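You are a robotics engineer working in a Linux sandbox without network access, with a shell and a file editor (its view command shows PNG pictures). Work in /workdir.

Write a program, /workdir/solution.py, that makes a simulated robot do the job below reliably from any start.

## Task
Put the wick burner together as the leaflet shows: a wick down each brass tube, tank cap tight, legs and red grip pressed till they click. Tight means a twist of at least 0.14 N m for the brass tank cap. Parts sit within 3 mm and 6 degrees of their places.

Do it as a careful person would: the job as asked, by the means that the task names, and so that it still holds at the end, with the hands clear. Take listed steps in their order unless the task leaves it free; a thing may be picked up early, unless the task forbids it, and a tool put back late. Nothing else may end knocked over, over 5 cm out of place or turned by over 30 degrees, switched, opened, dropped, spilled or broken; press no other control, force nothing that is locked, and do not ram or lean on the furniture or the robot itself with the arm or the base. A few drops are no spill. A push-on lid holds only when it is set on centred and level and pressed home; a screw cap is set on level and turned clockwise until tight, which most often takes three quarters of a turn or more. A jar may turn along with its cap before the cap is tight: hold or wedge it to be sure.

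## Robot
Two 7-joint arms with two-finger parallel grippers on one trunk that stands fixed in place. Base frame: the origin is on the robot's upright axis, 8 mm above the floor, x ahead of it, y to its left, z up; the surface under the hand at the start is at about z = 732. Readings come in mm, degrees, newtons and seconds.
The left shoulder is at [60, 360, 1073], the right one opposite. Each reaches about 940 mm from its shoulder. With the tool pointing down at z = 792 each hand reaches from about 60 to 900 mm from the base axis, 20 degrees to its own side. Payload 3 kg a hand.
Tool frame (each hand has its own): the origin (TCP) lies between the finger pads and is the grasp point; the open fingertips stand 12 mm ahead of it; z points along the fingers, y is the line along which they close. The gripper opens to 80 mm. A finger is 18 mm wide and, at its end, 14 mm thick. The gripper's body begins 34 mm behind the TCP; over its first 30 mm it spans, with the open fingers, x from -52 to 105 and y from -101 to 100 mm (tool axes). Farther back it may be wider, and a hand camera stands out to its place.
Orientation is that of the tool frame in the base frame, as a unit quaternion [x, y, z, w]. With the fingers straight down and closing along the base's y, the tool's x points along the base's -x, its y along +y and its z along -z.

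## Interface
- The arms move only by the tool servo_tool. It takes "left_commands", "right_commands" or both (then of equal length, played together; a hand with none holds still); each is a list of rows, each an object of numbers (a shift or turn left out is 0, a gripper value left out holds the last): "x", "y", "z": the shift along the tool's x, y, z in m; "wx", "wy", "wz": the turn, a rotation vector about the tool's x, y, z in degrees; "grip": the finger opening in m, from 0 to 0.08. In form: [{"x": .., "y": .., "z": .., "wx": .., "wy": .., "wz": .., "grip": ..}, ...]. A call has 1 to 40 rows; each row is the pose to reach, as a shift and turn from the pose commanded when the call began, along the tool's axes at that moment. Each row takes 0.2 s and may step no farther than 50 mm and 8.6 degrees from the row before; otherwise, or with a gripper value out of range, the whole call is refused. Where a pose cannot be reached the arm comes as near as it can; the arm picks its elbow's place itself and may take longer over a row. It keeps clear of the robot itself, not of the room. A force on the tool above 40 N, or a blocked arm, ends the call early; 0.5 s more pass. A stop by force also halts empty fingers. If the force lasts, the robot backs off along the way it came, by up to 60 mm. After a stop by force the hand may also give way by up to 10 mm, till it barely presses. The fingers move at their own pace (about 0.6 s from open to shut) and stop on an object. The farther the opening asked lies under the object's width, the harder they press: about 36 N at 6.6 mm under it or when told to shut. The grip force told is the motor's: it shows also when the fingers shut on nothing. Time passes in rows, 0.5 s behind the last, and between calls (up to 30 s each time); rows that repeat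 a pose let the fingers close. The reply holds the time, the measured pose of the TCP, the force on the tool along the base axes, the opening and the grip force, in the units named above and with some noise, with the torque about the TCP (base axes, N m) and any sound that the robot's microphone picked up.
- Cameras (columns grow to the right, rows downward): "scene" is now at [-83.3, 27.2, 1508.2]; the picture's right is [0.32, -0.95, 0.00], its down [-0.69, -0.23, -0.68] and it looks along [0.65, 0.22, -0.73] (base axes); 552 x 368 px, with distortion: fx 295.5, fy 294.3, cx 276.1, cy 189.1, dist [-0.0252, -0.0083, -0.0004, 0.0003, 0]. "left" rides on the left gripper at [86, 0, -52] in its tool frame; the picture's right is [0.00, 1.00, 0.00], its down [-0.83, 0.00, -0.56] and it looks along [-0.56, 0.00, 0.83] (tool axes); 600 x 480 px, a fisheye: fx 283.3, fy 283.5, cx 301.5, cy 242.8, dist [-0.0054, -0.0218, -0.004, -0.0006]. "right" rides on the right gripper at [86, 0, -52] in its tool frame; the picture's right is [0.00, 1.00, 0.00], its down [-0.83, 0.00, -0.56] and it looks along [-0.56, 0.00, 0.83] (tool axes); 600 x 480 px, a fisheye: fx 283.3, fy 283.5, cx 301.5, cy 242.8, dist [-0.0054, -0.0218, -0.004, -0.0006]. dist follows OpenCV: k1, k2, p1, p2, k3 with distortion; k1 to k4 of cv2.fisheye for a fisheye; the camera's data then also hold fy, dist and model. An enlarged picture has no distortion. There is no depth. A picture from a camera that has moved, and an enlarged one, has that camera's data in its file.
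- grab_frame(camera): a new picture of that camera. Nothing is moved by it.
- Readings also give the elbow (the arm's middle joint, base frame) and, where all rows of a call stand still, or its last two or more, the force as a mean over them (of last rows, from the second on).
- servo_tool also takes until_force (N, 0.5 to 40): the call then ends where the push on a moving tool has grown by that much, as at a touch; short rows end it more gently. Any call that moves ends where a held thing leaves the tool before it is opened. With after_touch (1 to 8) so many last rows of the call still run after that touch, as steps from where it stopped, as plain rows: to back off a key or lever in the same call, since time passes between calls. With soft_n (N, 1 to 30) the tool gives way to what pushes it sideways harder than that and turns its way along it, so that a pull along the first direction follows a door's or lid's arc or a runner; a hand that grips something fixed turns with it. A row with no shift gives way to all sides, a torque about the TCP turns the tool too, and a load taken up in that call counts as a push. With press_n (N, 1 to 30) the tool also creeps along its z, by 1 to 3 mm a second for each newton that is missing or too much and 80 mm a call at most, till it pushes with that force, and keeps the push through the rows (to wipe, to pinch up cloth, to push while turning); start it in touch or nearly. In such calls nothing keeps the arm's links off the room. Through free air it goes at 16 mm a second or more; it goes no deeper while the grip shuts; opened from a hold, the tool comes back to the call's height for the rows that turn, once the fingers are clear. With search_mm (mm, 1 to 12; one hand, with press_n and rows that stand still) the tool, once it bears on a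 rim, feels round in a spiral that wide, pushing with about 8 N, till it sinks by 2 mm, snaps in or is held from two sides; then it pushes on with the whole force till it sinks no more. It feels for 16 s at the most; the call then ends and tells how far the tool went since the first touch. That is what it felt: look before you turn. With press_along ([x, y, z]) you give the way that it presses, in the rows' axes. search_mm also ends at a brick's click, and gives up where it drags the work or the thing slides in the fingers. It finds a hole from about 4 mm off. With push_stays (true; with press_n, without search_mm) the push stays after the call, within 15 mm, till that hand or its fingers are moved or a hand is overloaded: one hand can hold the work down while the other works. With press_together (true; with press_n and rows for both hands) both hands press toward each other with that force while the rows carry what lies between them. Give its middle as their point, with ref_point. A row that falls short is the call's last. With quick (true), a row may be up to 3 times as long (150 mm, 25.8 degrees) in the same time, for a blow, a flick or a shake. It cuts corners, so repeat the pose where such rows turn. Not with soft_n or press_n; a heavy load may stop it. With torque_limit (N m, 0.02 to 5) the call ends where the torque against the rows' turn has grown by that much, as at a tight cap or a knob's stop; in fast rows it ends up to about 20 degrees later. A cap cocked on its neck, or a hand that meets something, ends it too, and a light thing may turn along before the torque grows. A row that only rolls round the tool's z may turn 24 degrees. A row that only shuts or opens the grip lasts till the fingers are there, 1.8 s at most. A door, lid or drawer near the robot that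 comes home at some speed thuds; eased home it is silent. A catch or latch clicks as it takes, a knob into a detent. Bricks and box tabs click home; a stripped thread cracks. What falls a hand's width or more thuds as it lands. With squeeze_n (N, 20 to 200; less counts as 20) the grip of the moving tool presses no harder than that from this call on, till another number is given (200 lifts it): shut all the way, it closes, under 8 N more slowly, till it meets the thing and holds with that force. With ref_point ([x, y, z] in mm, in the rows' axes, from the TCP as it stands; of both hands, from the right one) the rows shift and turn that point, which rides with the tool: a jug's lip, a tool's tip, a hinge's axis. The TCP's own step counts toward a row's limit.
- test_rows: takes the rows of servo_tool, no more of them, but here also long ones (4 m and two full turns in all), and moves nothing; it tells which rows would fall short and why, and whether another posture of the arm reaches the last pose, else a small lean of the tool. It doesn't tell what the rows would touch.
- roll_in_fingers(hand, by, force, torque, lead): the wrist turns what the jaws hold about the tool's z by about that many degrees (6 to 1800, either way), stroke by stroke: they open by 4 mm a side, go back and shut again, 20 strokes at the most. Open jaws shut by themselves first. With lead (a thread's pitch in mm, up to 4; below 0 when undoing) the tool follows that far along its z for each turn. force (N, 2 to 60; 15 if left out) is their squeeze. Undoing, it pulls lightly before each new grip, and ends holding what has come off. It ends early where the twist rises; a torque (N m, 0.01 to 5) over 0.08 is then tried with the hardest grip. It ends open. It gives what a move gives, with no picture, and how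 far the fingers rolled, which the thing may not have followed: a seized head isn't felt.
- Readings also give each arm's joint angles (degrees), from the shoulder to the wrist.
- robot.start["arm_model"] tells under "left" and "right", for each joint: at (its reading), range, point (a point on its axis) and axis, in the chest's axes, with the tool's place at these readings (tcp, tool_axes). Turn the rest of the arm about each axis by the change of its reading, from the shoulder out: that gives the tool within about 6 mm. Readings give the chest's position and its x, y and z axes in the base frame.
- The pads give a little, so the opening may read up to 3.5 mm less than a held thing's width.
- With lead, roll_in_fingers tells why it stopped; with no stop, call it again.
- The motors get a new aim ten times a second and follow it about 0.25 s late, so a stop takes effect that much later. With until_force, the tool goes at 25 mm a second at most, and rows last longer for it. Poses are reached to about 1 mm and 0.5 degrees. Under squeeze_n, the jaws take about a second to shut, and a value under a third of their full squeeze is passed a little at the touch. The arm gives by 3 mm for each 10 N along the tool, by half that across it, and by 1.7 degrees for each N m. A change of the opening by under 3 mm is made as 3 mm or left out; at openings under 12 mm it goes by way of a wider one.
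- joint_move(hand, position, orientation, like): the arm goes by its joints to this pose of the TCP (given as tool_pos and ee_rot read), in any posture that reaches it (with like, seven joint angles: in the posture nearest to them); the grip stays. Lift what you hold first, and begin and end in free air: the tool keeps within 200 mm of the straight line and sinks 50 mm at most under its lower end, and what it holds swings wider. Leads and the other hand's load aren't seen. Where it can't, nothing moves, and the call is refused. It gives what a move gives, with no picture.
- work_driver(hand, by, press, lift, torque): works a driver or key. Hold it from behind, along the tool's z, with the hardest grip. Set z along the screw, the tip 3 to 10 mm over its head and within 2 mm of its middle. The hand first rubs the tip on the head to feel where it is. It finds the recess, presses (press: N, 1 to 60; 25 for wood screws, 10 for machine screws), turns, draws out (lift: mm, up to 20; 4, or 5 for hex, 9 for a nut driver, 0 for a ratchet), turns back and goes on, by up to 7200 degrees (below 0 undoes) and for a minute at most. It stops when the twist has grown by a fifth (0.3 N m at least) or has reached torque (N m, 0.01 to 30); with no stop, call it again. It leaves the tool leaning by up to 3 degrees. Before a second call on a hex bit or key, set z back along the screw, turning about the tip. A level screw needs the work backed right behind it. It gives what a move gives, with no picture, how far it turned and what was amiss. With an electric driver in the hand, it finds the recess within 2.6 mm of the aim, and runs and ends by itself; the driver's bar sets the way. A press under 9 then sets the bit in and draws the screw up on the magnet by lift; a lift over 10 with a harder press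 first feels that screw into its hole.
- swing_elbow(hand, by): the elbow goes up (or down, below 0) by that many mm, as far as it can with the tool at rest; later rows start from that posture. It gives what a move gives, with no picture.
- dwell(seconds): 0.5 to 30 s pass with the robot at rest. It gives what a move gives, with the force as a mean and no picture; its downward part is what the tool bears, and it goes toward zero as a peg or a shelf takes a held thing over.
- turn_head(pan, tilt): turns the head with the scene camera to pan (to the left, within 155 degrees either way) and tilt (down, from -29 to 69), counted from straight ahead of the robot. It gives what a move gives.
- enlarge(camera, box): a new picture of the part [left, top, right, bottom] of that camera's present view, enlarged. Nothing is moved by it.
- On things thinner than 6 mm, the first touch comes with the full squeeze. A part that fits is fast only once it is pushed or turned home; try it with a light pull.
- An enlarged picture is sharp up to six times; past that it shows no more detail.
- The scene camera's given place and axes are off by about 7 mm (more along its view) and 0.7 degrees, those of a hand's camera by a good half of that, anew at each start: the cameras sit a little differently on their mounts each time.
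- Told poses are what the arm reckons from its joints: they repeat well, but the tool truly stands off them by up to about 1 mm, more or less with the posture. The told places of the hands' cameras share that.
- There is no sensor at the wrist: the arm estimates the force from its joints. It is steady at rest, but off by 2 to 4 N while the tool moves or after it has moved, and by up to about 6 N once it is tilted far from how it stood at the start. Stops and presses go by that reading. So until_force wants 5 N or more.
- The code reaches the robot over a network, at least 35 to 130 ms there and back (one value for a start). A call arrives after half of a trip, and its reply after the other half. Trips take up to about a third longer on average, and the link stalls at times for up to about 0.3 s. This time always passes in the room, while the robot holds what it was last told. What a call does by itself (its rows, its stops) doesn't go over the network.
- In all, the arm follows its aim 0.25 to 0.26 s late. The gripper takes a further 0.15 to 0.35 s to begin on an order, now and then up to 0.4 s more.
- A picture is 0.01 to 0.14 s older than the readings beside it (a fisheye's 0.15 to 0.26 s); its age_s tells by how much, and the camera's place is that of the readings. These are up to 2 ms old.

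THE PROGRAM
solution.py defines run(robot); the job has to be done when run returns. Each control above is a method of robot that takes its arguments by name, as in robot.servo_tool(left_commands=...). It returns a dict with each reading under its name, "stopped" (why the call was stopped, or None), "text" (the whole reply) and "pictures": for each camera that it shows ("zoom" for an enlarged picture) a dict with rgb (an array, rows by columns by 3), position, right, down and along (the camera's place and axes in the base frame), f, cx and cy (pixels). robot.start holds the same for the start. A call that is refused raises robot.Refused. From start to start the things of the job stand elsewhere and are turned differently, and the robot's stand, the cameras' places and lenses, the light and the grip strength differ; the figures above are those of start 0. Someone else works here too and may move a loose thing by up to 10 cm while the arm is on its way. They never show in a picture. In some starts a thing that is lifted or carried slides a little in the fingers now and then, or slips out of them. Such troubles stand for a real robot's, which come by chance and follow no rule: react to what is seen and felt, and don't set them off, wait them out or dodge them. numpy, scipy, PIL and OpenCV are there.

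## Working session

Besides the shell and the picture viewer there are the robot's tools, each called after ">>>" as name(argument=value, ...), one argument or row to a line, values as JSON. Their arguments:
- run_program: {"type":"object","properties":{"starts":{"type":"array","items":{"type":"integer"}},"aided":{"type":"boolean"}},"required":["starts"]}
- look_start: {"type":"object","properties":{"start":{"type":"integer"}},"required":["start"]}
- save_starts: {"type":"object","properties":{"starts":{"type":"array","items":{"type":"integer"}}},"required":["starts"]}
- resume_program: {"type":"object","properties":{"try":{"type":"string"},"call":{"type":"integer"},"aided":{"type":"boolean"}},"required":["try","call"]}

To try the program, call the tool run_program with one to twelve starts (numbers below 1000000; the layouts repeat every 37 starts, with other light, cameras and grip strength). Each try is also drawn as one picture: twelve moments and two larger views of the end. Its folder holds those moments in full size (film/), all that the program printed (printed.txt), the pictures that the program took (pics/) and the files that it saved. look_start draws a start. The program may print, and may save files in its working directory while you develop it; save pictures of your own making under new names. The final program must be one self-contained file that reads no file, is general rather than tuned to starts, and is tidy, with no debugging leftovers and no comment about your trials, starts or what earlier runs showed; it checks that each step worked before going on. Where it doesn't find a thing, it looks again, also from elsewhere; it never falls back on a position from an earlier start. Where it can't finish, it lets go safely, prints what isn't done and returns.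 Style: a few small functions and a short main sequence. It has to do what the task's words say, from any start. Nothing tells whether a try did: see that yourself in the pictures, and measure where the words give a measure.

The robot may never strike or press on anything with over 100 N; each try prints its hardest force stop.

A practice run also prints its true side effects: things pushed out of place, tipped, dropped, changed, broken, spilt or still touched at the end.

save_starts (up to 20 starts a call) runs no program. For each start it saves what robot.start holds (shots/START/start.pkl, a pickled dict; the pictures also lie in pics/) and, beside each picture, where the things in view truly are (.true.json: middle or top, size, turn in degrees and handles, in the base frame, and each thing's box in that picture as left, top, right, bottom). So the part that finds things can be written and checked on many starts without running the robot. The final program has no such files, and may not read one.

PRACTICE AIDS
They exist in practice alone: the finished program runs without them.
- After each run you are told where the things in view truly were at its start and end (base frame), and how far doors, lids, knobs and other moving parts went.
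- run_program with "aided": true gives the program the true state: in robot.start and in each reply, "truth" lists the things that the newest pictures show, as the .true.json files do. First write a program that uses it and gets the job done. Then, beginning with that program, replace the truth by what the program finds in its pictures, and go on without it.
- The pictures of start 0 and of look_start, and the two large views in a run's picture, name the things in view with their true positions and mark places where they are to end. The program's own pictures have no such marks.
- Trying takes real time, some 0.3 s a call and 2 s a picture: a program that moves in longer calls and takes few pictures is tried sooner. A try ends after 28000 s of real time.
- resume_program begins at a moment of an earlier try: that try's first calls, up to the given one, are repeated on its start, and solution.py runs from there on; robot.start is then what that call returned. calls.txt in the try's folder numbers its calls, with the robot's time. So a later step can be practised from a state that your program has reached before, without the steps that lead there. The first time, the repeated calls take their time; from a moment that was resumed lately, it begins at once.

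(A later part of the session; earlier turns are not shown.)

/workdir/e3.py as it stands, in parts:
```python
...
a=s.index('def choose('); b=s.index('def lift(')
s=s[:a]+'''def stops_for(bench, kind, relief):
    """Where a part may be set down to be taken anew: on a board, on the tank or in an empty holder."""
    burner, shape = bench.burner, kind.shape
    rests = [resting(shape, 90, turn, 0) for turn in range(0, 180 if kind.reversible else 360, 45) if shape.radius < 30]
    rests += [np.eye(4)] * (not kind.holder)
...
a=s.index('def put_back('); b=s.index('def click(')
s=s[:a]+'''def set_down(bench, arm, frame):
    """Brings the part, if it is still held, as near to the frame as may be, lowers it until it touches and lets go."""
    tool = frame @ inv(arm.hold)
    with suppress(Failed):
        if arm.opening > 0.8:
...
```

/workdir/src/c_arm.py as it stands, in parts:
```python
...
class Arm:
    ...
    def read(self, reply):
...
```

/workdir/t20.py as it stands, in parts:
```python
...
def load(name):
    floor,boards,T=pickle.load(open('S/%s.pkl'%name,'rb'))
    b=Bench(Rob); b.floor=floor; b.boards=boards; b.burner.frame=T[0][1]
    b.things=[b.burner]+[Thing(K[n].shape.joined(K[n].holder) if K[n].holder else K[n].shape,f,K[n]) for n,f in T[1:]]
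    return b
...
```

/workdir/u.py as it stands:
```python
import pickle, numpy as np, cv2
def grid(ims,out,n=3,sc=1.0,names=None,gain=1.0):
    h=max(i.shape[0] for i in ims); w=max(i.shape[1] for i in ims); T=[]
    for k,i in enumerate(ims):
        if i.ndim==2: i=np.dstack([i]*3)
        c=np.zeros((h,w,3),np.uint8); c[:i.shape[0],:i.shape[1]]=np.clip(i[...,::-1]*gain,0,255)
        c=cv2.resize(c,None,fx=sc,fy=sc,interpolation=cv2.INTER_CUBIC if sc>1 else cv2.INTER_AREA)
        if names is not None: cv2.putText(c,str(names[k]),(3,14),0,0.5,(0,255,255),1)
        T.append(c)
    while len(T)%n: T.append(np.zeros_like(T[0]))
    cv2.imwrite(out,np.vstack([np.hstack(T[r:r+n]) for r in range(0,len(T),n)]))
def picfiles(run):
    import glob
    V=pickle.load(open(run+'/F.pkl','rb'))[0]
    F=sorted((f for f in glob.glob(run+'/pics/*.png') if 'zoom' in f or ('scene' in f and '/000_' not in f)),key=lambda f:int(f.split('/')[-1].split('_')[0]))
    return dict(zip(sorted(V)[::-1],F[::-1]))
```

>>> run_program(
  starts=[174,176,177,178,180,181,182,183,184,172,162,179],
)

```text
start 174: the program ran to its end; ended at 1307 s after 626 calls; force stops 0; side effects: none; picture: runs/031_start174/film.png
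truly, at the start (base frame, mm): wick burner tank middle [687.0, -290.0, 779.0], turned -90.0 degrees; cotton wick middle [580.0, 157.0, 770.0], turned -8.0 degrees; cotton wick middle [609.0, 152.0, 770.0], turned -8.0 degrees; cotton wick middle [639.0, 148.0, 770.0], turned -8.0 degrees; cotton wick middle [669.0, 143.0, 770.0], turned -8.0 degrees; cotton wick middle [698.0, 139.0, 770.0], turned -8.0 degrees; cotton wick middle [728.0, 135.0, 770.0], turned -8.0 degrees; cotton wick middle [758.0, 130.0, 770.0], turned -8.0 degrees; cotton wick middle [787.0, 126.0, 770.0], turned -8.0 degrees; small pierced sleeve middle [555.0, -584.0, 777.0], turned 176.0 degrees; large pierced sleeve middle [682.0, -503.0, 777.0], turned 176.0 degrees; burner jacket middle [668.0, -653.0, 789.0], turned 176.0 degrees; flame spreader middle [556.0, -509.0, 759.0], turned 176.0 degrees; pan ring middle [605.0, 19.0, 757.0], turned -91.0 degrees; burner leg middle [512.0, -696.0, 823.0], turned 176.0 degrees; burner leg middle [561.0, -700.0, 823.0], turned 176.0 degrees
truly, at the end (base frame, mm): wick burner tank middle [689.0, -290.0, 779.0], turned -90.0 degrees; cotton wick middle [672.0, -330.0, 808.0], turned -49.0 degrees; cotton wick middle [649.0, -307.0, 808.0], turned -37.0 degrees; cotton wick middle [728.0, -273.0, 808.0], turned -38.0 degrees; cotton wick middle [728.0, -306.0, 808.0], turned -19.0 degrees; cotton wick middle [705.0, -330.0, 808.0], turned -43.0 degrees; cotton wick middle [704.0, -250.0, 808.0], turned -26.0 degrees; cotton wick middle [649.0, -273.0, 808.0], turned 7.0 degrees; cotton wick middle [672.0, -250.0, 808.0], turned -8.0 degrees; small pierced sleeve middle [688.0, -290.0, 847.0], turned -119.0 degrees; large pierced sleeve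 middle [689.0, -291.0, 847.0], turned 173.0 degrees; burner jacket middle [689.0, -291.0, 859.0], turned -152.0 degrees; flame spreader middle [689.0, -290.0, 886.0], turned -154.0 degrees; pan ring middle [698.0, -291.0, 923.0], turned -90.0 degrees; burner leg middle [639.0, -377.0, 854.0], turned -106.0 degrees; burner leg middle [789.0, -289.0, 854.0], turned -45.0 degrees
The burner is assembled.

start 176: the program ran to its end; ended at 1353 s after 638 calls; force stops 0; side effects: none; picture: runs/031_start176/film.png
truly, at the start (base frame, mm): wick burner tank middle [636.0, -298.0, 775.0], turned -107.0 degrees; cotton wick middle [619.0, 130.0, 766.0], turned -11.0 degrees; cotton wick middle [649.0, 125.0, 766.0], turned -11.0 degrees; cotton wick middle [678.0, 119.0, 766.0], turned -11.0 degrees; cotton wick middle [708.0, 113.0, 766.0], turned -11.0 degrees; cotton wick middle [737.0, 107.0, 766.0], turned -11.0 degrees; cotton wick middle [767.0, 102.0, 766.0], turned -11.0 degrees; cotton wick middle [796.0, 96.0, 766.0], turned -11.0 degrees; cotton wick middle [825.0, 90.0, 766.0], turned -11.0 degrees; small pierced sleeve middle [513.0, -595.0, 773.0], turned 169.0 degrees; large pierced sleeve middle [648.0, -529.0, 773.0], turned 169.0 degrees; burner jacket middle [617.0, -676.0, 785.0], turned 169.0 degrees; flame spreader middle [522.0, -520.0, 755.0], turned 169.0 degrees; pan ring middle [690.0, -53.0, 753.0], turned 169.0 degrees; burner leg middle [456.0, -701.0, 819.0], turned 169.0 degrees; burner leg middle [505.0, -710.0, 819.0], turned 169.0 degrees
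truly, at the end (base frame, mm): wick burner tank middle [636.0, -300.0, 775.0], turned -107.0 degrees; cotton wick middle [668.0, -327.0, 804.0], turned -78.0 degrees; cotton wick middle [640.0, -342.0, 804.0], turned -48.0 degrees; cotton wick middle [679.0, -295.0, 804.0], turned -47.0 degrees; cotton wick middle [608.0, -333.0, 804.0], turned -41.0 degrees; cotton wick middle [663.0, -267.0, 804.0], turned -3.0 degrees; cotton wick middle [593.0, -303.0, 804.0], turned -50.0 degrees; cotton wick middle [632.0, -257.0, 804.0], turned -41.0 degrees; cotton wick middle [603.0, -272.0, 804.0], turned -39.0 degrees; small pierced sleeve middle [635.0, -300.0, 843.0], turned -113.0 degrees; large pierced sleeve middle [636.0, -299.0, 843.0], turned -70.0 degrees; burner jacket middle [636.0, -299.0, 855.0], turned -156.0 degrees; flame spreader middle [636.0, -299.0, 882.0], turned -148.0 degrees; pan ring middle [628.0, -306.0, 919.0], turned 133.0 degrees; burner leg middle [731.0, -329.0, 850.0], turned -116.0 degrees; burner leg middle [562.0, -367.0, 850.0], turned -135.0 degrees
The burner is assembled.

start 177: the program ran to its end; ended at 1459 s after 660 calls; force stops 0; side effects: none; picture: runs/031_start177/film.png
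truly, at the start (base frame, mm): wick burner tank middle [752.0, -66.0, 776.0], turned -171.0 degrees; cotton wick middle [523.0, 309.0, 767.0], turned 10.0 degrees; cotton wick middle [553.0, 314.0, 767.0], turned 10.0 degrees; cotton wick middle [582.0, 319.0, 767.0], turned 10.0 degrees; cotton wick middle [612.0, 325.0, 767.0], turned 10.0 degrees; cotton wick middle [641.0, 330.0, 767.0], turned 10.0 degrees; cotton wick middle [671.0, 335.0, 767.0], turned 10.0 degrees; cotton wick middle [700.0, 341.0, 767.0], turned 10.0 degrees; cotton wick middle [730.0, 346.0, 767.0], turned 10.0 degrees; small pierced sleeve middle [688.0, -405.0, 774.0], turned -170.0 degrees; large pierced sleeve middle [790.0, -295.0, 774.0], turned -170.0 degrees; burner jacket middle [815.0, -443.0, 786.0], turned -170.0 degrees; flame spreader middle [670.0, -332.0, 755.0], turned -170.0 degrees; pan ring middle [656.0, 164.0, 754.0], turned -170.0 degrees; burner leg middle [674.0, -525.0, 819.0], turned -170.0 degrees; burner leg middle [723.0, -516.0, 819.0], turned -170.0 degrees
truly, at the end (base frame, mm): wick burner tank middle [751.0, -64.0, 776.0], turned -172.0 degrees; cotton wick middle [710.0, -53.0, 805.0], turned -70.0 degrees; cotton wick middle [792.0, -75.0, 805.0], turned -20.0 degrees; cotton wick middle [788.0, -43.0, 805.0], turned -65.0 degrees; cotton wick middle [739.0, -106.0, 805.0], turned -64.0 degrees; cotton wick middle [714.0, -86.0, 805.0], turned -32.0 degrees; cotton wick middle [762.0, -23.0, 805.0], turned -12.0 degrees; cotton wick middle [730.0, -28.0, 805.0], turned -24.0 degrees; cotton wick middle [773.0, -101.0, 805.0], turned 1.0 degrees; small pierced sleeve middle [752.0, -65.0, 844.0], turned -112.0 degrees; large pierced sleeve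 middle [751.0, -64.0, 844.0], turned -155.0 degrees; burner jacket middle [752.0, -63.0, 856.0], turned -154.0 degrees; flame spreader middle [752.0, -64.0, 882.0], turned -152.0 degrees; pan ring middle [753.0, -74.0, 920.0], turned -173.0 degrees; burner leg middle [764.0, -163.0, 850.0], turned -143.0 degrees; burner leg middle [658.0, -26.0, 850.0], turned -152.0 degrees
The burner is assembled.

start 178: the program ran to its end; ended at 1300 s after 607 calls; force stops 0; side effects: none; picture: runs/031_start178/film.png
truly, at the start (base frame, mm): wick burner tank middle [731.0, -234.0, 777.0], turned -170.0 degrees; cotton wick middle [533.0, 177.0, 768.0], turned 8.0 degrees; cotton wick middle [563.0, 181.0, 768.0], turned 8.0 degrees; cotton wick middle [592.0, 185.0, 768.0], turned 8.0 degrees; cotton wick middle [622.0, 189.0, 768.0], turned 8.0 degrees; cotton wick middle [652.0, 193.0, 768.0], turned 8.0 degrees; cotton wick middle [681.0, 197.0, 768.0], turned 8.0 degrees; cotton wick middle [711.0, 201.0, 768.0], turned 8.0 degrees; cotton wick middle [741.0, 206.0, 768.0], turned 8.0 degrees; small pierced sleeve middle [679.0, -544.0, 775.0], turned -171.0 degrees; large pierced sleeve middle [784.0, -437.0, 775.0], turned -171.0 degrees; burner jacket middle [833.0, -582.0, 787.0], turned 14.0 degrees; flame spreader middle [663.0, -471.0, 756.0], turned -171.0 degrees; pan ring middle [709.0, 48.0, 755.0], turned 6.0 degrees; burner leg middle [662.0, -663.0, 820.0], turned -171.0 degrees; burner leg middle [711.0, -655.0, 820.0], turned -171.0 degrees
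truly, at the end (base frame, mm): wick burner tank middle [731.0, -234.0, 777.0], turned -170.0 degrees; cotton wick middle [768.0, -211.0, 806.0], turned -17.0 degrees; cotton wick middle [774.0, -243.0, 806.0], turned -26.0 degrees; cotton wick middle [754.0, -271.0, 806.0], turned -27.0 degrees; cotton wick middle [723.0, -276.0, 806.0], turned -25.0 degrees; cotton wick middle [695.0, -258.0, 806.0], turned -26.0 degrees; cotton wick middle [741.0, -192.0, 806.0], turned -23.0 degrees; cotton wick middle [690.0, -226.0, 806.0], turned 8.0 degrees; cotton wick middle [709.0, -198.0, 806.0], turned -32.0 degrees; small pierced sleeve middle [732.0, -234.0, 845.0], turned -116.0 degrees; large pierced sleeve middle [733.0, -235.0, 845.0], turned 177.0 degrees; burner jacket middle [733.0, -234.0, 857.0], turned 11.0 degrees; flame spreader middle [733.0, -234.0, 883.0], turned -152.0 degrees; pan ring middle [739.0, -229.0, 921.0], turned -51.0 degrees; burner leg middle [749.0, -333.0, 851.0], turned -133.0 degrees; burner leg middle [637.0, -200.0, 851.0], turned -139.0 degrees
The burner is assembled.

start 180: the program ran to its end; ended at 1524 s after 693 calls; force stops 0; side effects: none; picture: runs/031_start180/film.png
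truly, at the start (base frame, mm): wick burner tank middle [694.0, -177.0, 777.0], turned -85.0 degrees; cotton wick middle [550.0, 246.0, 768.0], turned 2.0 degrees; cotton wick middle [580.0, 247.0, 768.0], turned 2.0 degrees; cotton wick middle [610.0, 248.0, 768.0], turned 2.0 degrees; cotton wick middle [640.0, 249.0, 768.0], turned 2.0 degrees; cotton wick middle [670.0, 251.0, 768.0], turned 2.0 degrees; cotton wick middle [700.0, 252.0, 768.0], turned 2.0 degrees; cotton wick middle [730.0, 253.0, 768.0], turned 2.0 degrees; cotton wick middle [760.0, 254.0, 768.0], turned 2.0 degrees; small pierced sleeve middle [611.0, -484.0, 775.0], turned -178.0 degrees; large pierced sleeve middle [727.0, -390.0, 775.0], turned -178.0 degrees; burner jacket middle [731.0, -540.0, 787.0], turned -178.0 degrees; flame spreader middle [603.0, -409.0, 756.0], turned -178.0 degrees; pan ring middle [698.0, 73.0, 755.0], turned 90.0 degrees; burner leg middle [580.0, -600.0, 820.0], turned -178.0 degrees; burner leg middle [630.0, -598.0, 820.0], turned -178.0 degrees
truly, at the end (base frame, mm): wick burner tank middle [693.0, -180.0, 777.0], turned -87.0 degrees; cotton wick middle [734.0, -195.0, 806.0], turned -33.0 degrees; cotton wick middle [711.0, -219.0, 806.0], turned -35.0 degrees; cotton wick middle [679.0, -220.0, 806.0], turned -54.0 degrees; cotton wick middle [732.0, -162.0, 806.0], turned -33.0 degrees; cotton wick middle [655.0, -199.0, 806.0], turned -35.0 degrees; cotton wick middle [707.0, -140.0, 806.0], turned -27.0 degrees; cotton wick middle [653.0, -166.0, 806.0], turned -36.0 degrees; cotton wick middle [674.0, -142.0, 806.0], turned -27.0 degrees; small pierced sleeve middle [693.0, -180.0, 845.0], turned -130.0 degrees; large pierced sleeve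 middle [693.0, -180.0, 845.0], turned 179.0 degrees; burner jacket middle [693.0, -180.0, 857.0], turned -150.0 degrees; flame spreader middle [694.0, -180.0, 883.0], turned -119.0 degrees; pan ring middle [688.0, -172.0, 921.0], turned 34.0 degrees; burner leg middle [639.0, -97.0, 852.0], turned -125.0 degrees; burner leg middle [648.0, -270.0, 852.0], turned -125.0 degrees
The burner is assembled.

start 181: the program ran to its end; ended at 1404 s after 635 calls; force stops 0; side effects: none; picture: runs/031_start181/film.png
truly, at the start (base frame, mm): wick burner tank middle [718.0, -248.0, 783.0], turned -89.0 degrees; cotton wick middle [585.0, 190.0, 774.0], turned -3.0 degrees; cotton wick middle [615.0, 189.0, 774.0], turned -3.0 degrees; cotton wick middle [645.0, 187.0, 774.0], turned -3.0 degrees; cotton wick middle [675.0, 186.0, 774.0], turned -3.0 degrees; cotton wick middle [705.0, 184.0, 774.0], turned -3.0 degrees; cotton wick middle [735.0, 183.0, 774.0], turned -3.0 degrees; cotton wick middle [765.0, 181.0, 774.0], turned -3.0 degrees; cotton wick middle [795.0, 180.0, 774.0], turned -3.0 degrees; small pierced sleeve middle [613.0, -549.0, 781.0], turned 179.0 degrees; large pierced sleeve middle [735.0, -462.0, 781.0], turned 179.0 degrees; burner jacket middle [730.0, -612.0, 793.0], turned 179.0 degrees; flame spreader middle [610.0, -474.0, 763.0], turned 179.0 degrees; pan ring middle [714.0, 7.0, 761.0], turned 82.0 degrees; burner leg middle [576.0, -664.0, 827.0], turned 179.0 degrees; burner leg middle [626.0, -665.0, 827.0], turned 179.0 degrees
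truly, at the end (base frame, mm): wick burner tank middle [719.0, -250.0, 783.0], turned -90.0 degrees; cotton wick middle [758.0, -234.0, 812.0], turned -43.0 degrees; cotton wick middle [759.0, -267.0, 812.0], turned -29.0 degrees; cotton wick middle [735.0, -289.0, 812.0], turned -28.0 degrees; cotton wick middle [702.0, -289.0, 812.0], turned -22.0 degrees; cotton wick middle [735.0, -211.0, 812.0], turned -28.0 degrees; cotton wick middle [679.0, -266.0, 812.0], turned -12.0 degrees; cotton wick middle [703.0, -210.0, 812.0], turned -35.0 degrees; cotton wick middle [679.0, -233.0, 812.0], turned -37.0 degrees; small pierced sleeve middle [719.0, -251.0, 851.0], turned -107.0 degrees; large pierced sleeve middle [719.0, -250.0, 851.0], turned -129.0 degrees; burner jacket middle [718.0, -250.0, 863.0], turned -153.0 degrees; flame spreader middle [719.0, -250.0, 890.0], turned -161.0 degrees; pan ring middle [714.0, -259.0, 927.0], turned 150.0 degrees; burner leg middle [819.0, -250.0, 858.0], turned -100.0 degrees; burner leg middle [668.0, -336.0, 858.0], turned -121.0 degrees
The burner is assembled.

start 182: the program ran to its end; ended at 1506 s after 650 calls; force stops 1, the hardest at 40 N; side effects: none; picture: runs/031_start182/film.png
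truly, at the start (base frame, mm): wick burner tank middle [689.0, -43.0, 783.0], turned 175.0 degrees; cotton wick middle [572.0, 374.0, 774.0], turned 0.0 degrees; cotton wick middle [602.0, 374.0, 774.0], turned 0.0 degrees; cotton wick middle [632.0, 374.0, 774.0], turned 0.0 degrees; cotton wick middle [662.0, 374.0, 774.0], turned 0.0 degrees; cotton wick middle [692.0, 374.0, 774.0], turned 0.0 degrees; cotton wick middle [722.0, 374.0, 774.0], turned 0.0 degrees; cotton wick middle [752.0, 374.0, 774.0], turned 0.0 degrees; cotton wick middle [782.0, 374.0, 774.0], turned 0.0 degrees; small pierced sleeve middle [611.0, -350.0, 781.0], turned 180.0 degrees; large pierced sleeve middle [732.0, -261.0, 781.0], turned 180.0 degrees; burner jacket middle [755.0, -421.0, 793.0], turned 20.0 degrees; flame spreader middle [607.0, -275.0, 763.0], turned 180.0 degrees; pan ring middle [634.0, 220.0, 761.0], turned -95.0 degrees; burner leg middle [575.0, -465.0, 827.0], turned 180.0 degrees; burner leg middle [625.0, -465.0, 827.0], turned 180.0 degrees
truly, at the end (base frame, mm): wick burner tank middle [686.0, -40.0, 783.0], turned 173.0 degrees; cotton wick middle [666.0, -78.0, 812.0], turned -36.0 degrees; cotton wick middle [707.0, -3.0, 812.0], turned -26.0 degrees; cotton wick middle [698.0, -82.0, 812.0], turned -6.0 degrees; cotton wick middle [723.0, -61.0, 812.0], turned -56.0 degrees; cotton wick middle [728.0, -28.0, 812.0], turned -57.0 degrees; cotton wick middle [645.0, -52.0, 812.0], turned -36.0 degrees; cotton wick middle [674.0, 0.0, 812.0], turned -36.0 degrees; small pierced sleeve middle [686.0, -41.0, 851.0], turned -112.0 degrees; large pierced sleeve middle [687.0, -40.0, 851.0], turned -175.0 degrees; burner jacket middle [686.0, -41.0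, 863.0], turned 54.0 degrees; flame spreader middle [687.0, -40.0, 890.0], turned -137.0 degrees; pan ring middle [695.0, -38.0, 927.0], turned -67.0 degrees; burner leg middle [778.0, -1.0, 858.0], turned -95.0 degrees; burner leg middle [675.0, -140.0, 858.0], turned -106.0 degrees; burner leg middle [606.0, 19.0, 858.0], turned -175.0 degrees
The burner is assembled.

start 183: the program ran to its end; ended at 1331 s after 612 calls; force stops 1, the hardest at 40 N; side effects: none; picture: runs/031_start183/film.png
truly, at the start (base frame, mm): wick burner tank middle [721.0, -233.0, 785.0], turned -87.0 degrees; cotton wick middle [550.0, 185.0, 776.0], turned 5.0 degrees; cotton wick middle [580.0, 188.0, 776.0], turned 5.0 degrees; cotton wick middle [610.0, 190.0, 776.0], turned 5.0 degrees; cotton wick middle [639.0, 192.0, 776.0], turned 5.0 degrees; cotton wick middle [669.0, 195.0, 776.0], turned 5.0 degrees; cotton wick middle [699.0, 197.0, 776.0], turned 5.0 degrees; cotton wick middle [729.0, 200.0, 776.0], turned 5.0 degrees; cotton wick middle [759.0, 202.0, 776.0], turned 5.0 degrees; small pierced sleeve middle [597.0, -558.0, 783.0], turned 176.0 degrees; large pierced sleeve middle [761.0, -441.0, 783.0], turned -177.0 degrees; burner jacket middle [768.0, -590.0, 795.0], turned -177.0 degrees; flame spreader middle [637.0, -463.0, 765.0], turned -177.0 degrees; pan ring middle [655.0, 34.0, 763.0], turned -98.0 degrees; burner leg middle [618.0, -655.0, 829.0], turned -177.0 degrees; burner leg middle [668.0, -652.0, 829.0], turned -177.0 degrees
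truly, at the end (base frame, mm): wick burner tank middle [721.0, -236.0, 785.0], turned -89.0 degrees; cotton wick middle [760.0, -252.0, 814.0], turned -47.0 degrees; cotton wick middle [738.0, -276.0, 814.0], turned -42.0 degrees; cotton wick middle [760.0, -219.0, 814.0], turned -35.0 degrees; cotton wick middle [705.0, -277.0, 814.0], turned -35.0 degrees; cotton wick middle [681.0, -254.0, 814.0], turned -45.0 degrees; cotton wick middle [737.0, -196.0, 814.0], turned -28.0 degrees; cotton wick middle [704.0, -197.0, 814.0], turned -35.0 degrees; cotton wick middle [681.0, -221.0, 814.0], turned -23.0 degrees; small pierced sleeve middle [720.0, -236.0, 853.0], turned -142.0 degrees; large pierced sleeve middle [721.0, -236.0, 853.0], turned -147.0 degrees; burner jacket middle [721.0, -236.0, 865.0], turned -158.0 degrees; flame spreader middle [721.0, -236.0, 892.0], turned -135.0 degrees; pan ring middle [716.0, -245.0, 929.0], turned 151.0 degrees; burner leg middle [821.0, -234.0, 860.0], turned -94.0 degrees; burner leg middle [673.0, -324.0, 860.0], turned -105.0 degrees
The burner is assembled.

start 184: the program ran to its end; ended at 1449 s after 677 calls; force stops 0; side effects: none; picture: runs/031_start184/film.png
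truly, at the start (base frame, mm): wick burner tank middle [658.0, -302.0, 785.0], turned -103.0 degrees; cotton wick middle [562.0, 135.0, 776.0], turned -8.0 degrees; cotton wick middle [592.0, 131.0, 776.0], turned -8.0 degrees; cotton wick middle [621.0, 127.0, 776.0], turned -8.0 degrees; cotton wick middle [651.0, 123.0, 776.0], turned -8.0 degrees; cotton wick middle [681.0, 119.0, 776.0], turned -8.0 degrees; cotton wick middle [711.0, 115.0, 776.0], turned -8.0 degrees; cotton wick middle [740.0, 111.0, 776.0], turned -8.0 degrees; cotton wick middle [770.0, 107.0, 776.0], turned -8.0 degrees; small pierced sleeve middle [521.0, -597.0, 783.0], turned 172.0 degrees; large pierced sleeve middle [653.0, -526.0, 783.0], turned 172.0 degrees; burner jacket middle [629.0, -674.0, 795.0], turned 172.0 degrees; flame spreader middle [527.0, -522.0, 765.0], turned 172.0 degrees; pan ring middle [644.0, -44.0, 763.0], turned 172.0 degrees; burner leg middle [470.0, -706.0, 829.0], turned 172.0 degrees; burner leg middle [520.0, -713.0, 829.0], turned 172.0 degrees
truly, at the end (base frame, mm): wick burner tank middle [659.0, -303.0, 785.0], turned -103.0 degrees; cotton wick middle [633.0, -337.0, 814.0], turned 1.0 degrees; cotton wick middle [617.0, -310.0, 814.0], turned -49.0 degrees; cotton wick middle [665.0, -345.0, 814.0], turned -49.0 degrees; cotton wick middle [701.0, -296.0, 814.0], turned -39.0 degrees; cotton wick middle [683.0, -268.0, 814.0], turned -38.0 degrees; cotton wick middle [694.0, -328.0, 814.0], turned -43.0 degrees; cotton wick middle [624.0, -278.0, 814.0], turned -70.0 degrees; cotton wick middle [652.0, -260.0, 814.0], turned -41.0 degrees; small pierced sleeve middle [658.0, -303.0, 853.0], turned -117.0 degrees; large pierced sleeve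 middle [659.0, -303.0, 853.0], turned -176.0 degrees; burner jacket middle [658.0, -303.0, 865.0], turned -174.0 degrees; flame spreader middle [659.0, -303.0, 892.0], turned -158.0 degrees; pan ring middle [656.0, -294.0, 929.0], turned 18.0 degrees; burner leg middle [756.0, -325.0, 860.0], turned -109.0 degrees; burner leg middle [591.0, -376.0, 860.0], turned -120.0 degrees
The burner is assembled.

start 172: the program ran to its end; ended at 1473 s after 695 calls; force stops 0; side effects: none; picture: runs/031_start172/film.png
truly, at the start (base frame, mm): wick burner tank middle [627.0, -316.0, 781.0], turned -103.0 degrees; cotton wick middle [607.0, 122.0, 772.0], turned -13.0 degrees; cotton wick middle [636.0, 116.0, 772.0], turned -13.0 degrees; cotton wick middle [665.0, 109.0, 772.0], turned -13.0 degrees; cotton wick middle [694.0, 102.0, 772.0], turned -13.0 degrees; cotton wick middle [723.0, 95.0, 772.0], turned -13.0 degrees; cotton wick middle [753.0, 88.0, 772.0], turned -13.0 degrees; cotton wick middle [782.0, 81.0, 772.0], turned -13.0 degrees; cotton wick middle [811.0, 74.0, 772.0], turned -13.0 degrees; small pierced sleeve middle [473.0, -598.0, 779.0], turned 167.0 degrees; large pierced sleeve middle [610.0, -538.0, 779.0], turned 167.0 degrees; burner jacket middle [574.0, -684.0, 791.0], turned 167.0 degrees; flame spreader middle [485.0, -524.0, 760.0], turned 167.0 degrees; pan ring middle [735.0, -80.0, 759.0], turned -21.0 degrees; burner leg middle [413.0, -702.0, 824.0], turned 167.0 degrees; burner leg middle [461.0, -713.0, 824.0], turned 167.0 degrees
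truly, at the end (base frame, mm): wick burner tank middle [626.0, -318.0, 781.0], turned -104.0 degrees; cotton wick middle [600.0, -353.0, 810.0], turned -7.0 degrees; cotton wick middle [631.0, -361.0, 810.0], turned -58.0 degrees; cotton wick middle [668.0, -312.0, 810.0], turned -48.0 degrees; cotton wick middle [660.0, -344.0, 810.0], turned -58.0 degrees; cotton wick middle [651.0, -284.0, 810.0], turned -24.0 degrees; cotton wick middle [583.0, -324.0, 810.0], turned -71.0 degrees; cotton wick middle [620.0, -276.0, 810.0], turned -48.0 degrees; cotton wick middle [591.0, -293.0, 810.0], turned -47.0 degrees; small pierced sleeve middle [626.0, -318.0, 849.0], turned -108.0 degrees; large pierced sleeve middle [626.0, -319.0, 849.0], turned 173.0 degrees; burner jacket middle [625.0, -319.0, 861.0], turned -153.0 degrees; flame spreader middle [627.0, -319.0, 887.0], turned -167.0 degrees; pan ring middle [634.0, -321.0, 925.0], turned -105.0 degrees; burner leg middle [599.0, -222.0, 856.0], turned -137.0 degrees; burner leg middle [556.0, -390.0, 856.0], turned -137.0 degrees
The burner is assembled.

start 162: the program ran to its end; ended at 1345 s after 623 calls; force stops 0; side effects: none; picture: runs/031_start162/film.png
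truly, at the start (base frame, mm): wick burner tank middle [730.0, -334.0, 792.0], turned 178.0 degrees; cotton wick middle [582.0, 104.0, 783.0], turned -3.0 degrees; cotton wick middle [612.0, 103.0, 783.0], turned -3.0 degrees; cotton wick middle [642.0, 101.0, 783.0], turned -3.0 degrees; cotton wick middle [672.0, 99.0, 783.0], turned -3.0 degrees; cotton wick middle [702.0, 97.0, 783.0], turned -3.0 degrees; cotton wick middle [732.0, 96.0, 783.0], turned -3.0 degrees; cotton wick middle [762.0, 94.0, 783.0], turned -3.0 degrees; cotton wick middle [792.0, 92.0, 783.0], turned -3.0 degrees; small pierced sleeve middle [597.0, -632.0, 790.0], turned 178.0 degrees; large pierced sleeve middle [720.0, -546.0, 790.0], turned 178.0 degrees; burner jacket middle [713.0, -696.0, 802.0], turned 178.0 degrees; flame spreader middle [595.0, -557.0, 772.0], turned 178.0 degrees; pan ring middle [751.0, -70.0, 770.0], turned -163.0 degrees; burner leg middle [557.0, -745.0, 836.0], turned 178.0 degrees; burner leg middle [607.0, -747.0, 836.0], turned 178.0 degrees
truly, at the end (base frame, mm): wick burner tank middle [730.0, -334.0, 792.0], turned 177.0 degrees; cotton wick middle [768.0, -352.0, 821.0], turned -53.0 degrees; cotton wick middle [770.0, -319.0, 821.0], turned -33.0 degrees; cotton wick middle [748.0, -294.0, 821.0], turned -43.0 degrees; cotton wick middle [689.0, -348.0, 821.0], turned -43.0 degrees; cotton wick middle [691.0, -315.0, 821.0], turned -35.0 degrees; cotton wick middle [744.0, -375.0, 821.0], turned -36.0 degrees; cotton wick middle [715.0, -294.0, 821.0], turned -16.0 degrees; cotton wick middle [711.0, -373.0, 821.0], turned -37.0 degrees; small pierced sleeve middle [730.0, -334.0, 860.0], turned -120.0 degrees; large pierced sleeve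 middle [730.0, -335.0, 860.0], turned -156.0 degrees; burner jacket middle [730.0, -335.0, 872.0], turned -166.0 degrees; flame spreader middle [732.0, -334.0, 899.0], turned 175.0 degrees; pan ring middle [729.0, -344.0, 936.0], turned 177.0 degrees; burner leg middle [725.0, -434.0, 867.0], turned -146.0 degrees; burner leg middle [646.0, -280.0, 867.0], turned -146.0 degrees
The burner is assembled.

start 179: the program ran to its end; ended at 1304 s after 602 calls; force stops 0; side effects: none; picture: runs/031_start179/film.png
truly, at the start (base frame, mm): wick burner tank middle [786.0, -163.0, 792.0], turned -83.0 degrees; cotton wick middle [573.0, 221.0, 783.0], turned 10.0 degrees; cotton wick middle [602.0, 226.0, 783.0], turned 10.0 degrees; cotton wick middle [632.0, 231.0, 783.0], turned 10.0 degrees; cotton wick middle [661.0, 236.0, 783.0], turned 10.0 degrees; cotton wick middle [691.0, 241.0, 783.0], turned 10.0 degrees; cotton wick middle [720.0, 246.0, 783.0], turned 10.0 degrees; cotton wick middle [750.0, 251.0, 783.0], turned 10.0 degrees; cotton wick middle [780.0, 257.0, 783.0], turned 10.0 degrees; small pierced sleeve middle [739.0, -493.0, 790.0], turned -173.0 degrees; large pierced sleeve middle [847.0, -389.0, 790.0], turned -173.0 degrees; burner jacket middle [863.0, -538.0, 802.0], turned -173.0 degrees; flame spreader middle [725.0, -419.0, 772.0], turned -173.0 degrees; pan ring middle [676.0, 89.0, 770.0], turned -83.0 degrees; burner leg middle [718.0, -611.0, 836.0], turned -173.0 degrees; burner leg middle [768.0, -605.0, 836.0], turned -173.0 degrees
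truly, at the end (base frame, mm): wick burner tank middle [787.0, -167.0, 792.0], turned -86.0 degrees; cotton wick middle [828.0, -180.0, 821.0], turned -23.0 degrees; cotton wick middle [806.0, -205.0, 821.0], turned -23.0 degrees; cotton wick middle [825.0, -148.0, 821.0], turned -32.0 degrees; cotton wick middle [772.0, -208.0, 821.0], turned -18.0 degrees; cotton wick middle [801.0, -126.0, 821.0], turned -30.0 degrees; cotton wick middle [748.0, -186.0, 821.0], turned 1.0 degrees; cotton wick middle [768.0, -129.0, 821.0], turned 4.0 degrees; cotton wick middle [746.0, -152.0, 821.0], turned -12.0 degrees; small pierced sleeve middle [786.0, -167.0, 860.0], turned -130.0 degrees; large pierced sleeve middle [787.0, -167.0, 860.0], turned -180.0 degrees; burner jacket middle [786.0, -167.0, 872.0], turned -151.0 degrees; flame spreader middle [787.0, -167.0, 899.0], turned -149.0 degrees; pan ring middle [797.0, -167.0, 936.0], turned -87.0 degrees; burner leg middle [887.0, -160.0, 867.0], turned -138.0 degrees; burner leg middle [742.0, -256.0, 867.0], turned -118.0 degrees
The burner is assembled.
```

```bash
cd /workdir && mkdir -p old/src031 && cp src/* old/src031/ 2>/dev/null; cp solution.py old/solution031.py; ls runs/031_start182 runs/031_start182/film; head -c 600 runs/031_start182/calls.txt; echo; for s in runs/031_*; do echo $s $(grep -c roll_in $s/calls.txt); done; grep -h -i -E "stop|left the" runs/031_start182/calls.txt | cut -c1-200 | head
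```

```text
runs/031_start182:
calls.txt
film
film.png
pics
printed.txt
solution.py

runs/031_start182/film:
00_0s.png
01_70s.png
02_126s.png
03_197s.png
04_284s.png
05_355s.png
06_496s.png
07_618s.png
08_862s.png
09_1185s.png
10_1314s.png
11_1506s.png
1 3.2 s servo_tool
2 3.3 s enlarge
3 3.5 s enlarge
4 7.1 s servo_tool
5 7.2 s enlarge
6 7.5 s enlarge
7 9.0 s turn_head
8 9.1 s grab_frame
9 12.7 s servo_tool
10 12.9 s enlarge
11 16.2 s servo_tool
12 16.3 s enlarge
13 28.8 s servo_tool
14 30.6 s joint_move
15 33.4 s servo_tool
16 33.5 s enlarge
17 36.9 s servo_tool
18 37.0 s enlarge
19 69.8 s servo_tool
20 69.9 s enlarge
21 73.3 s servo_tool
22 73.4 s enlarge
23 80.8 s servo_tool
24 82.3 s joint_move
25 84.5 s servo_tool
26 84.7 s enlarge
27 88.0 s servo_tool
28 88.1 s enlarge
29 109.9 s servo_tool
30 110.0 s enlarge
31 113.4 s servo_tool
32 
runs/031_start162 17
runs/031_start172 18
runs/031_start174 18
runs/031_start176 18
runs/031_start177 18
runs/031_start178 18
runs/031_start179 18
runs/031_start180 18
runs/031_start181 18
runs/031_start182 21
runs/031_start183 17
runs/031_start184 18
```

View /workdir/runs/031_start182/film.png

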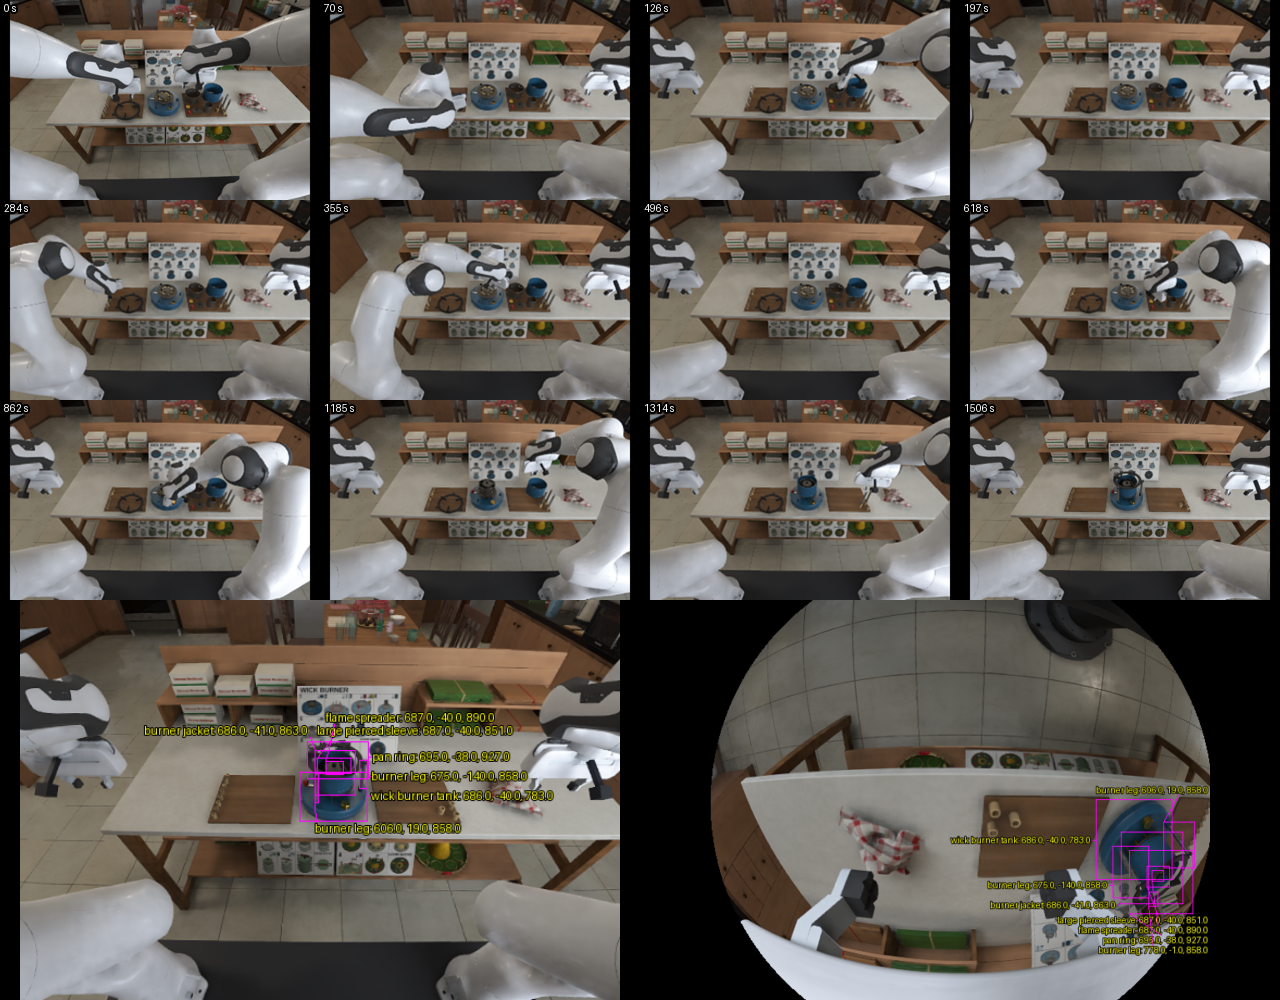

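```bash
cd /workdir && cat > endv.py <<'E'
# endv.py RUNPREFIX: for each try, the last picture of the open head before the cap is turned, and the last two pictures
import sys,glob,cv2,numpy as np
from u import *
ims=[];N=[]
for d in sorted(glob.glob('runs/%s_*'%sys.argv[1])):
    P=picfiles(d); ks=sorted(P); rolls=[int(l.split()[0]) for l in open(d+'/calls.txt') if 'roll_in' in l]
    for k in [max(k for k in ks if k<rolls[-1])]+ks[-2:]:
        ims.append(np.clip(cv2.imread(P[k])[...,::-1]*1.25,0,255).astype(np.uint8)); N.append(d.split('start')[1]+' %d'%k)
grid(ims,'v/a.png',6,0.5,N)
E
python3 endv.py 031
```

```text
Traceback (most recent call last):
  File "/workdir/endv.py", line 6, in <module>
    P=picfiles(d); ks=sorted(P); rolls=[int(l.split()[0]) for l in open(d+'/calls.txt') if 'roll_in' in l]
  File "/workdir/u.py", line 14, in picfiles
    V=pickle.load(open(run+'/F.pkl','rb'))[0]
                  ~~~~^^^^^^^^^^^^^^^^^^^
FileNotFoundError: [Errno 2] No such file or directory: 'runs/031_start162/F.pkl'
```

View /workdir/v/a.png

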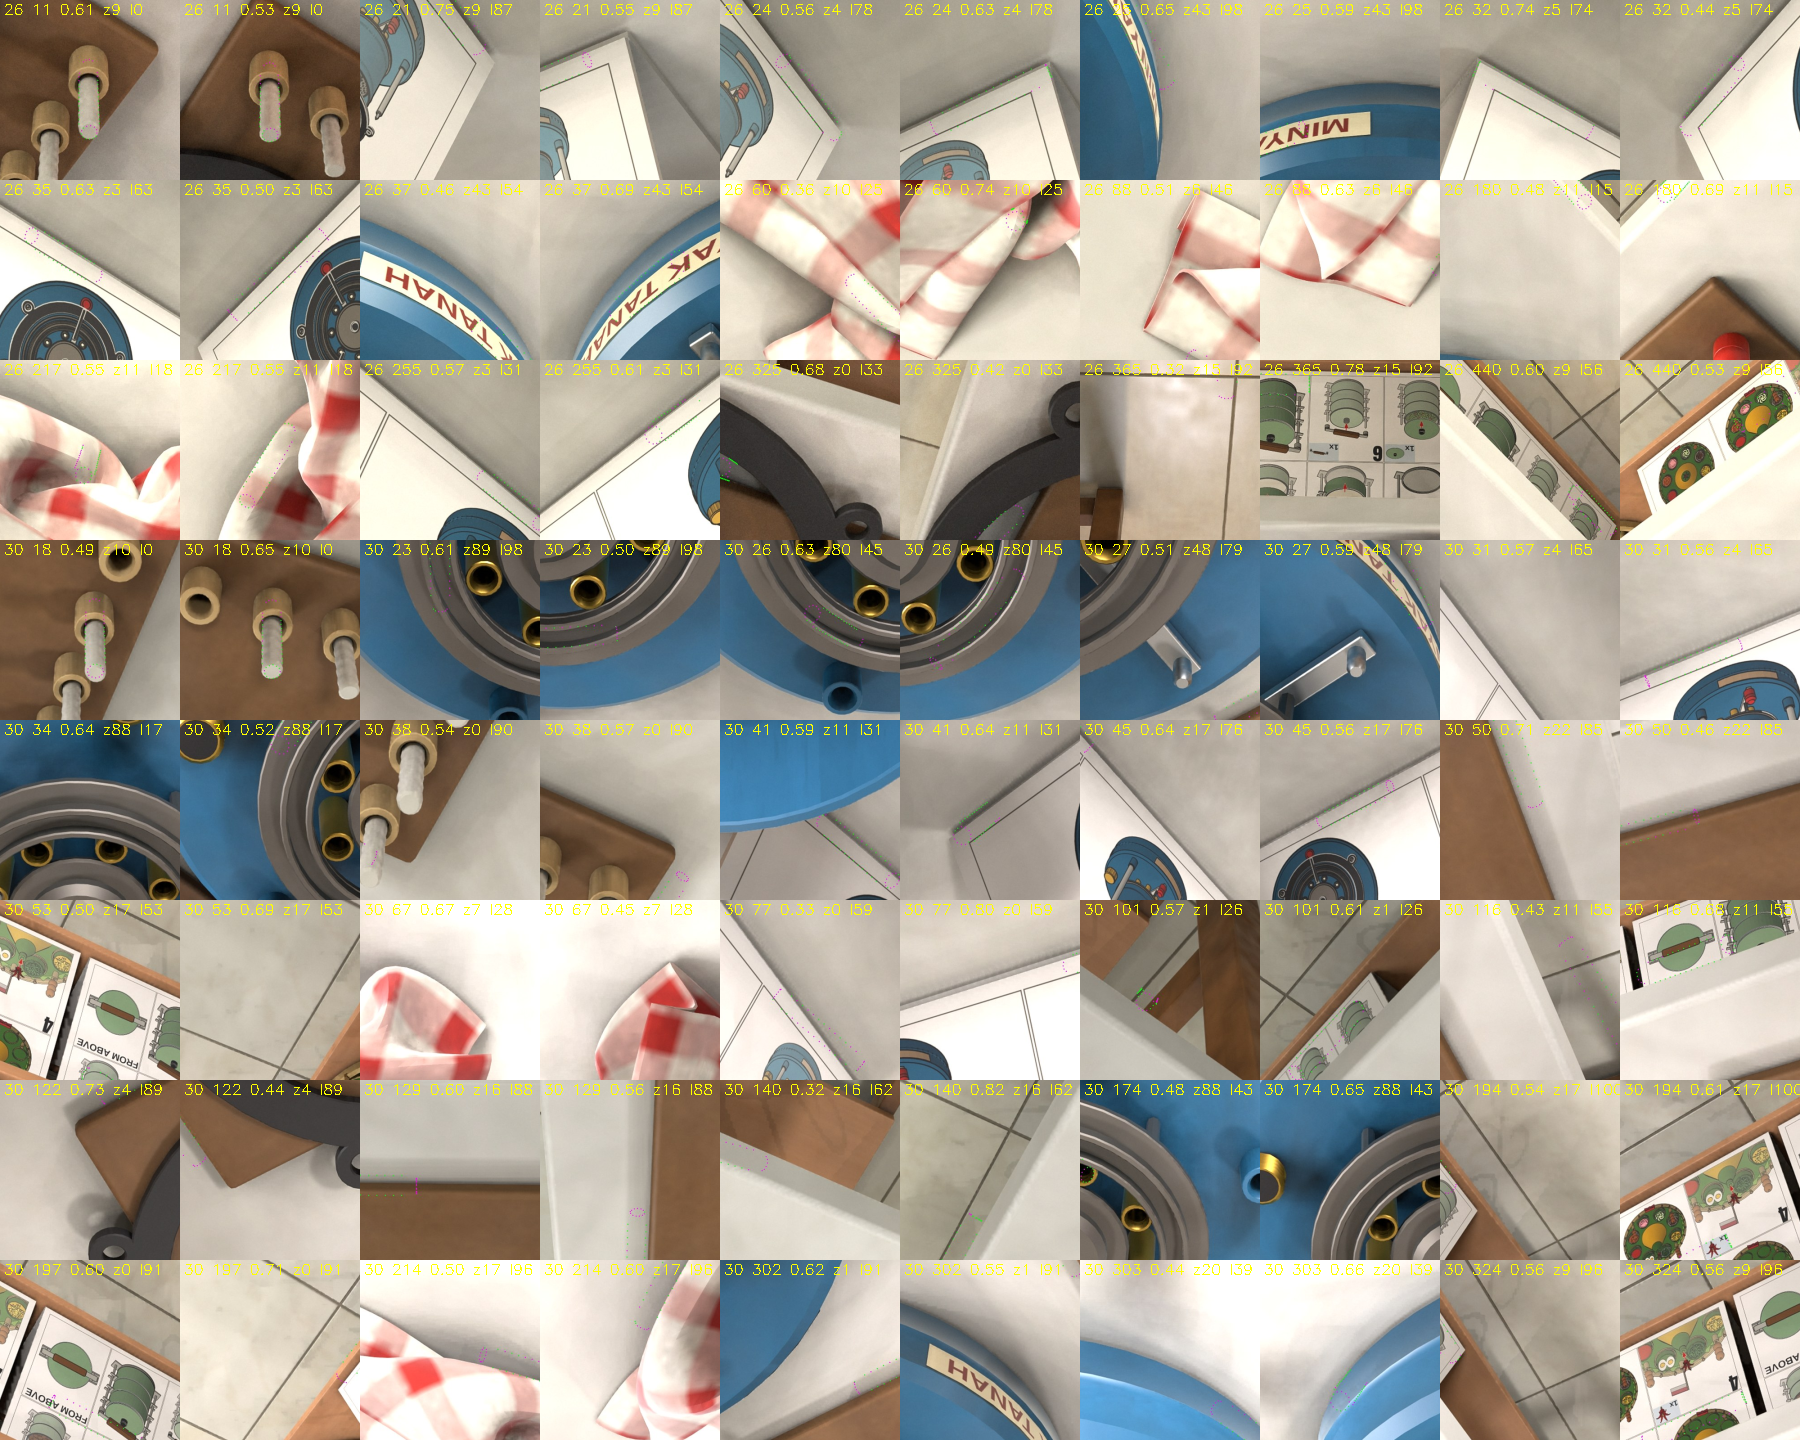

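```bash
cd /workdir && rm v/a.png; sed -n 10,22p u.py; ls runs/031_start182/pics | grep -v json | sed -n '1,5p;$p'; ls runs/031_start182/pics | grep -c zoom.png; grep -c enlarge runs/031_start182/calls.txt
```

```text
    while len(T)%n: T.append(np.zeros_like(T[0]))
    cv2.imwrite(out,np.vstack([np.hstack(T[r:r+n]) for r in range(0,len(T),n)]))
def picfiles(run):
    import glob
    V=pickle.load(open(run+'/F.pkl','rb'))[0]
    F=sorted((f for f in glob.glob(run+'/pics/*.png') if 'zoom' in f or ('scene' in f and '/000_' not in f)),key=lambda f:int(f.split('/')[-1].split('_')[0]))
    return dict(zip(sorted(V)[::-1],F[::-1]))
000_left.png
000_right.png
000_scene.png
002_zoom.png
003_zoom.png
699_zoom.png
170
170
```

```bash
cd /workdir && python3 - <<'E'
s=open('u.py').read()
s=s.replace("V=pickle.load(open(run+'/F.pkl','rb'))[0]","V=[int(l.split()[0]) for l in open(run+'/calls.txt') if 'enlarge' in l or 'grab_frame' in l]")
open('u.py','w').write(s)
E
python3 endv.py 031 && ls -la v/a.png
```

```text
-rw-r--r-- 1 agent agent 5415422 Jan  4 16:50 v/a.png
```

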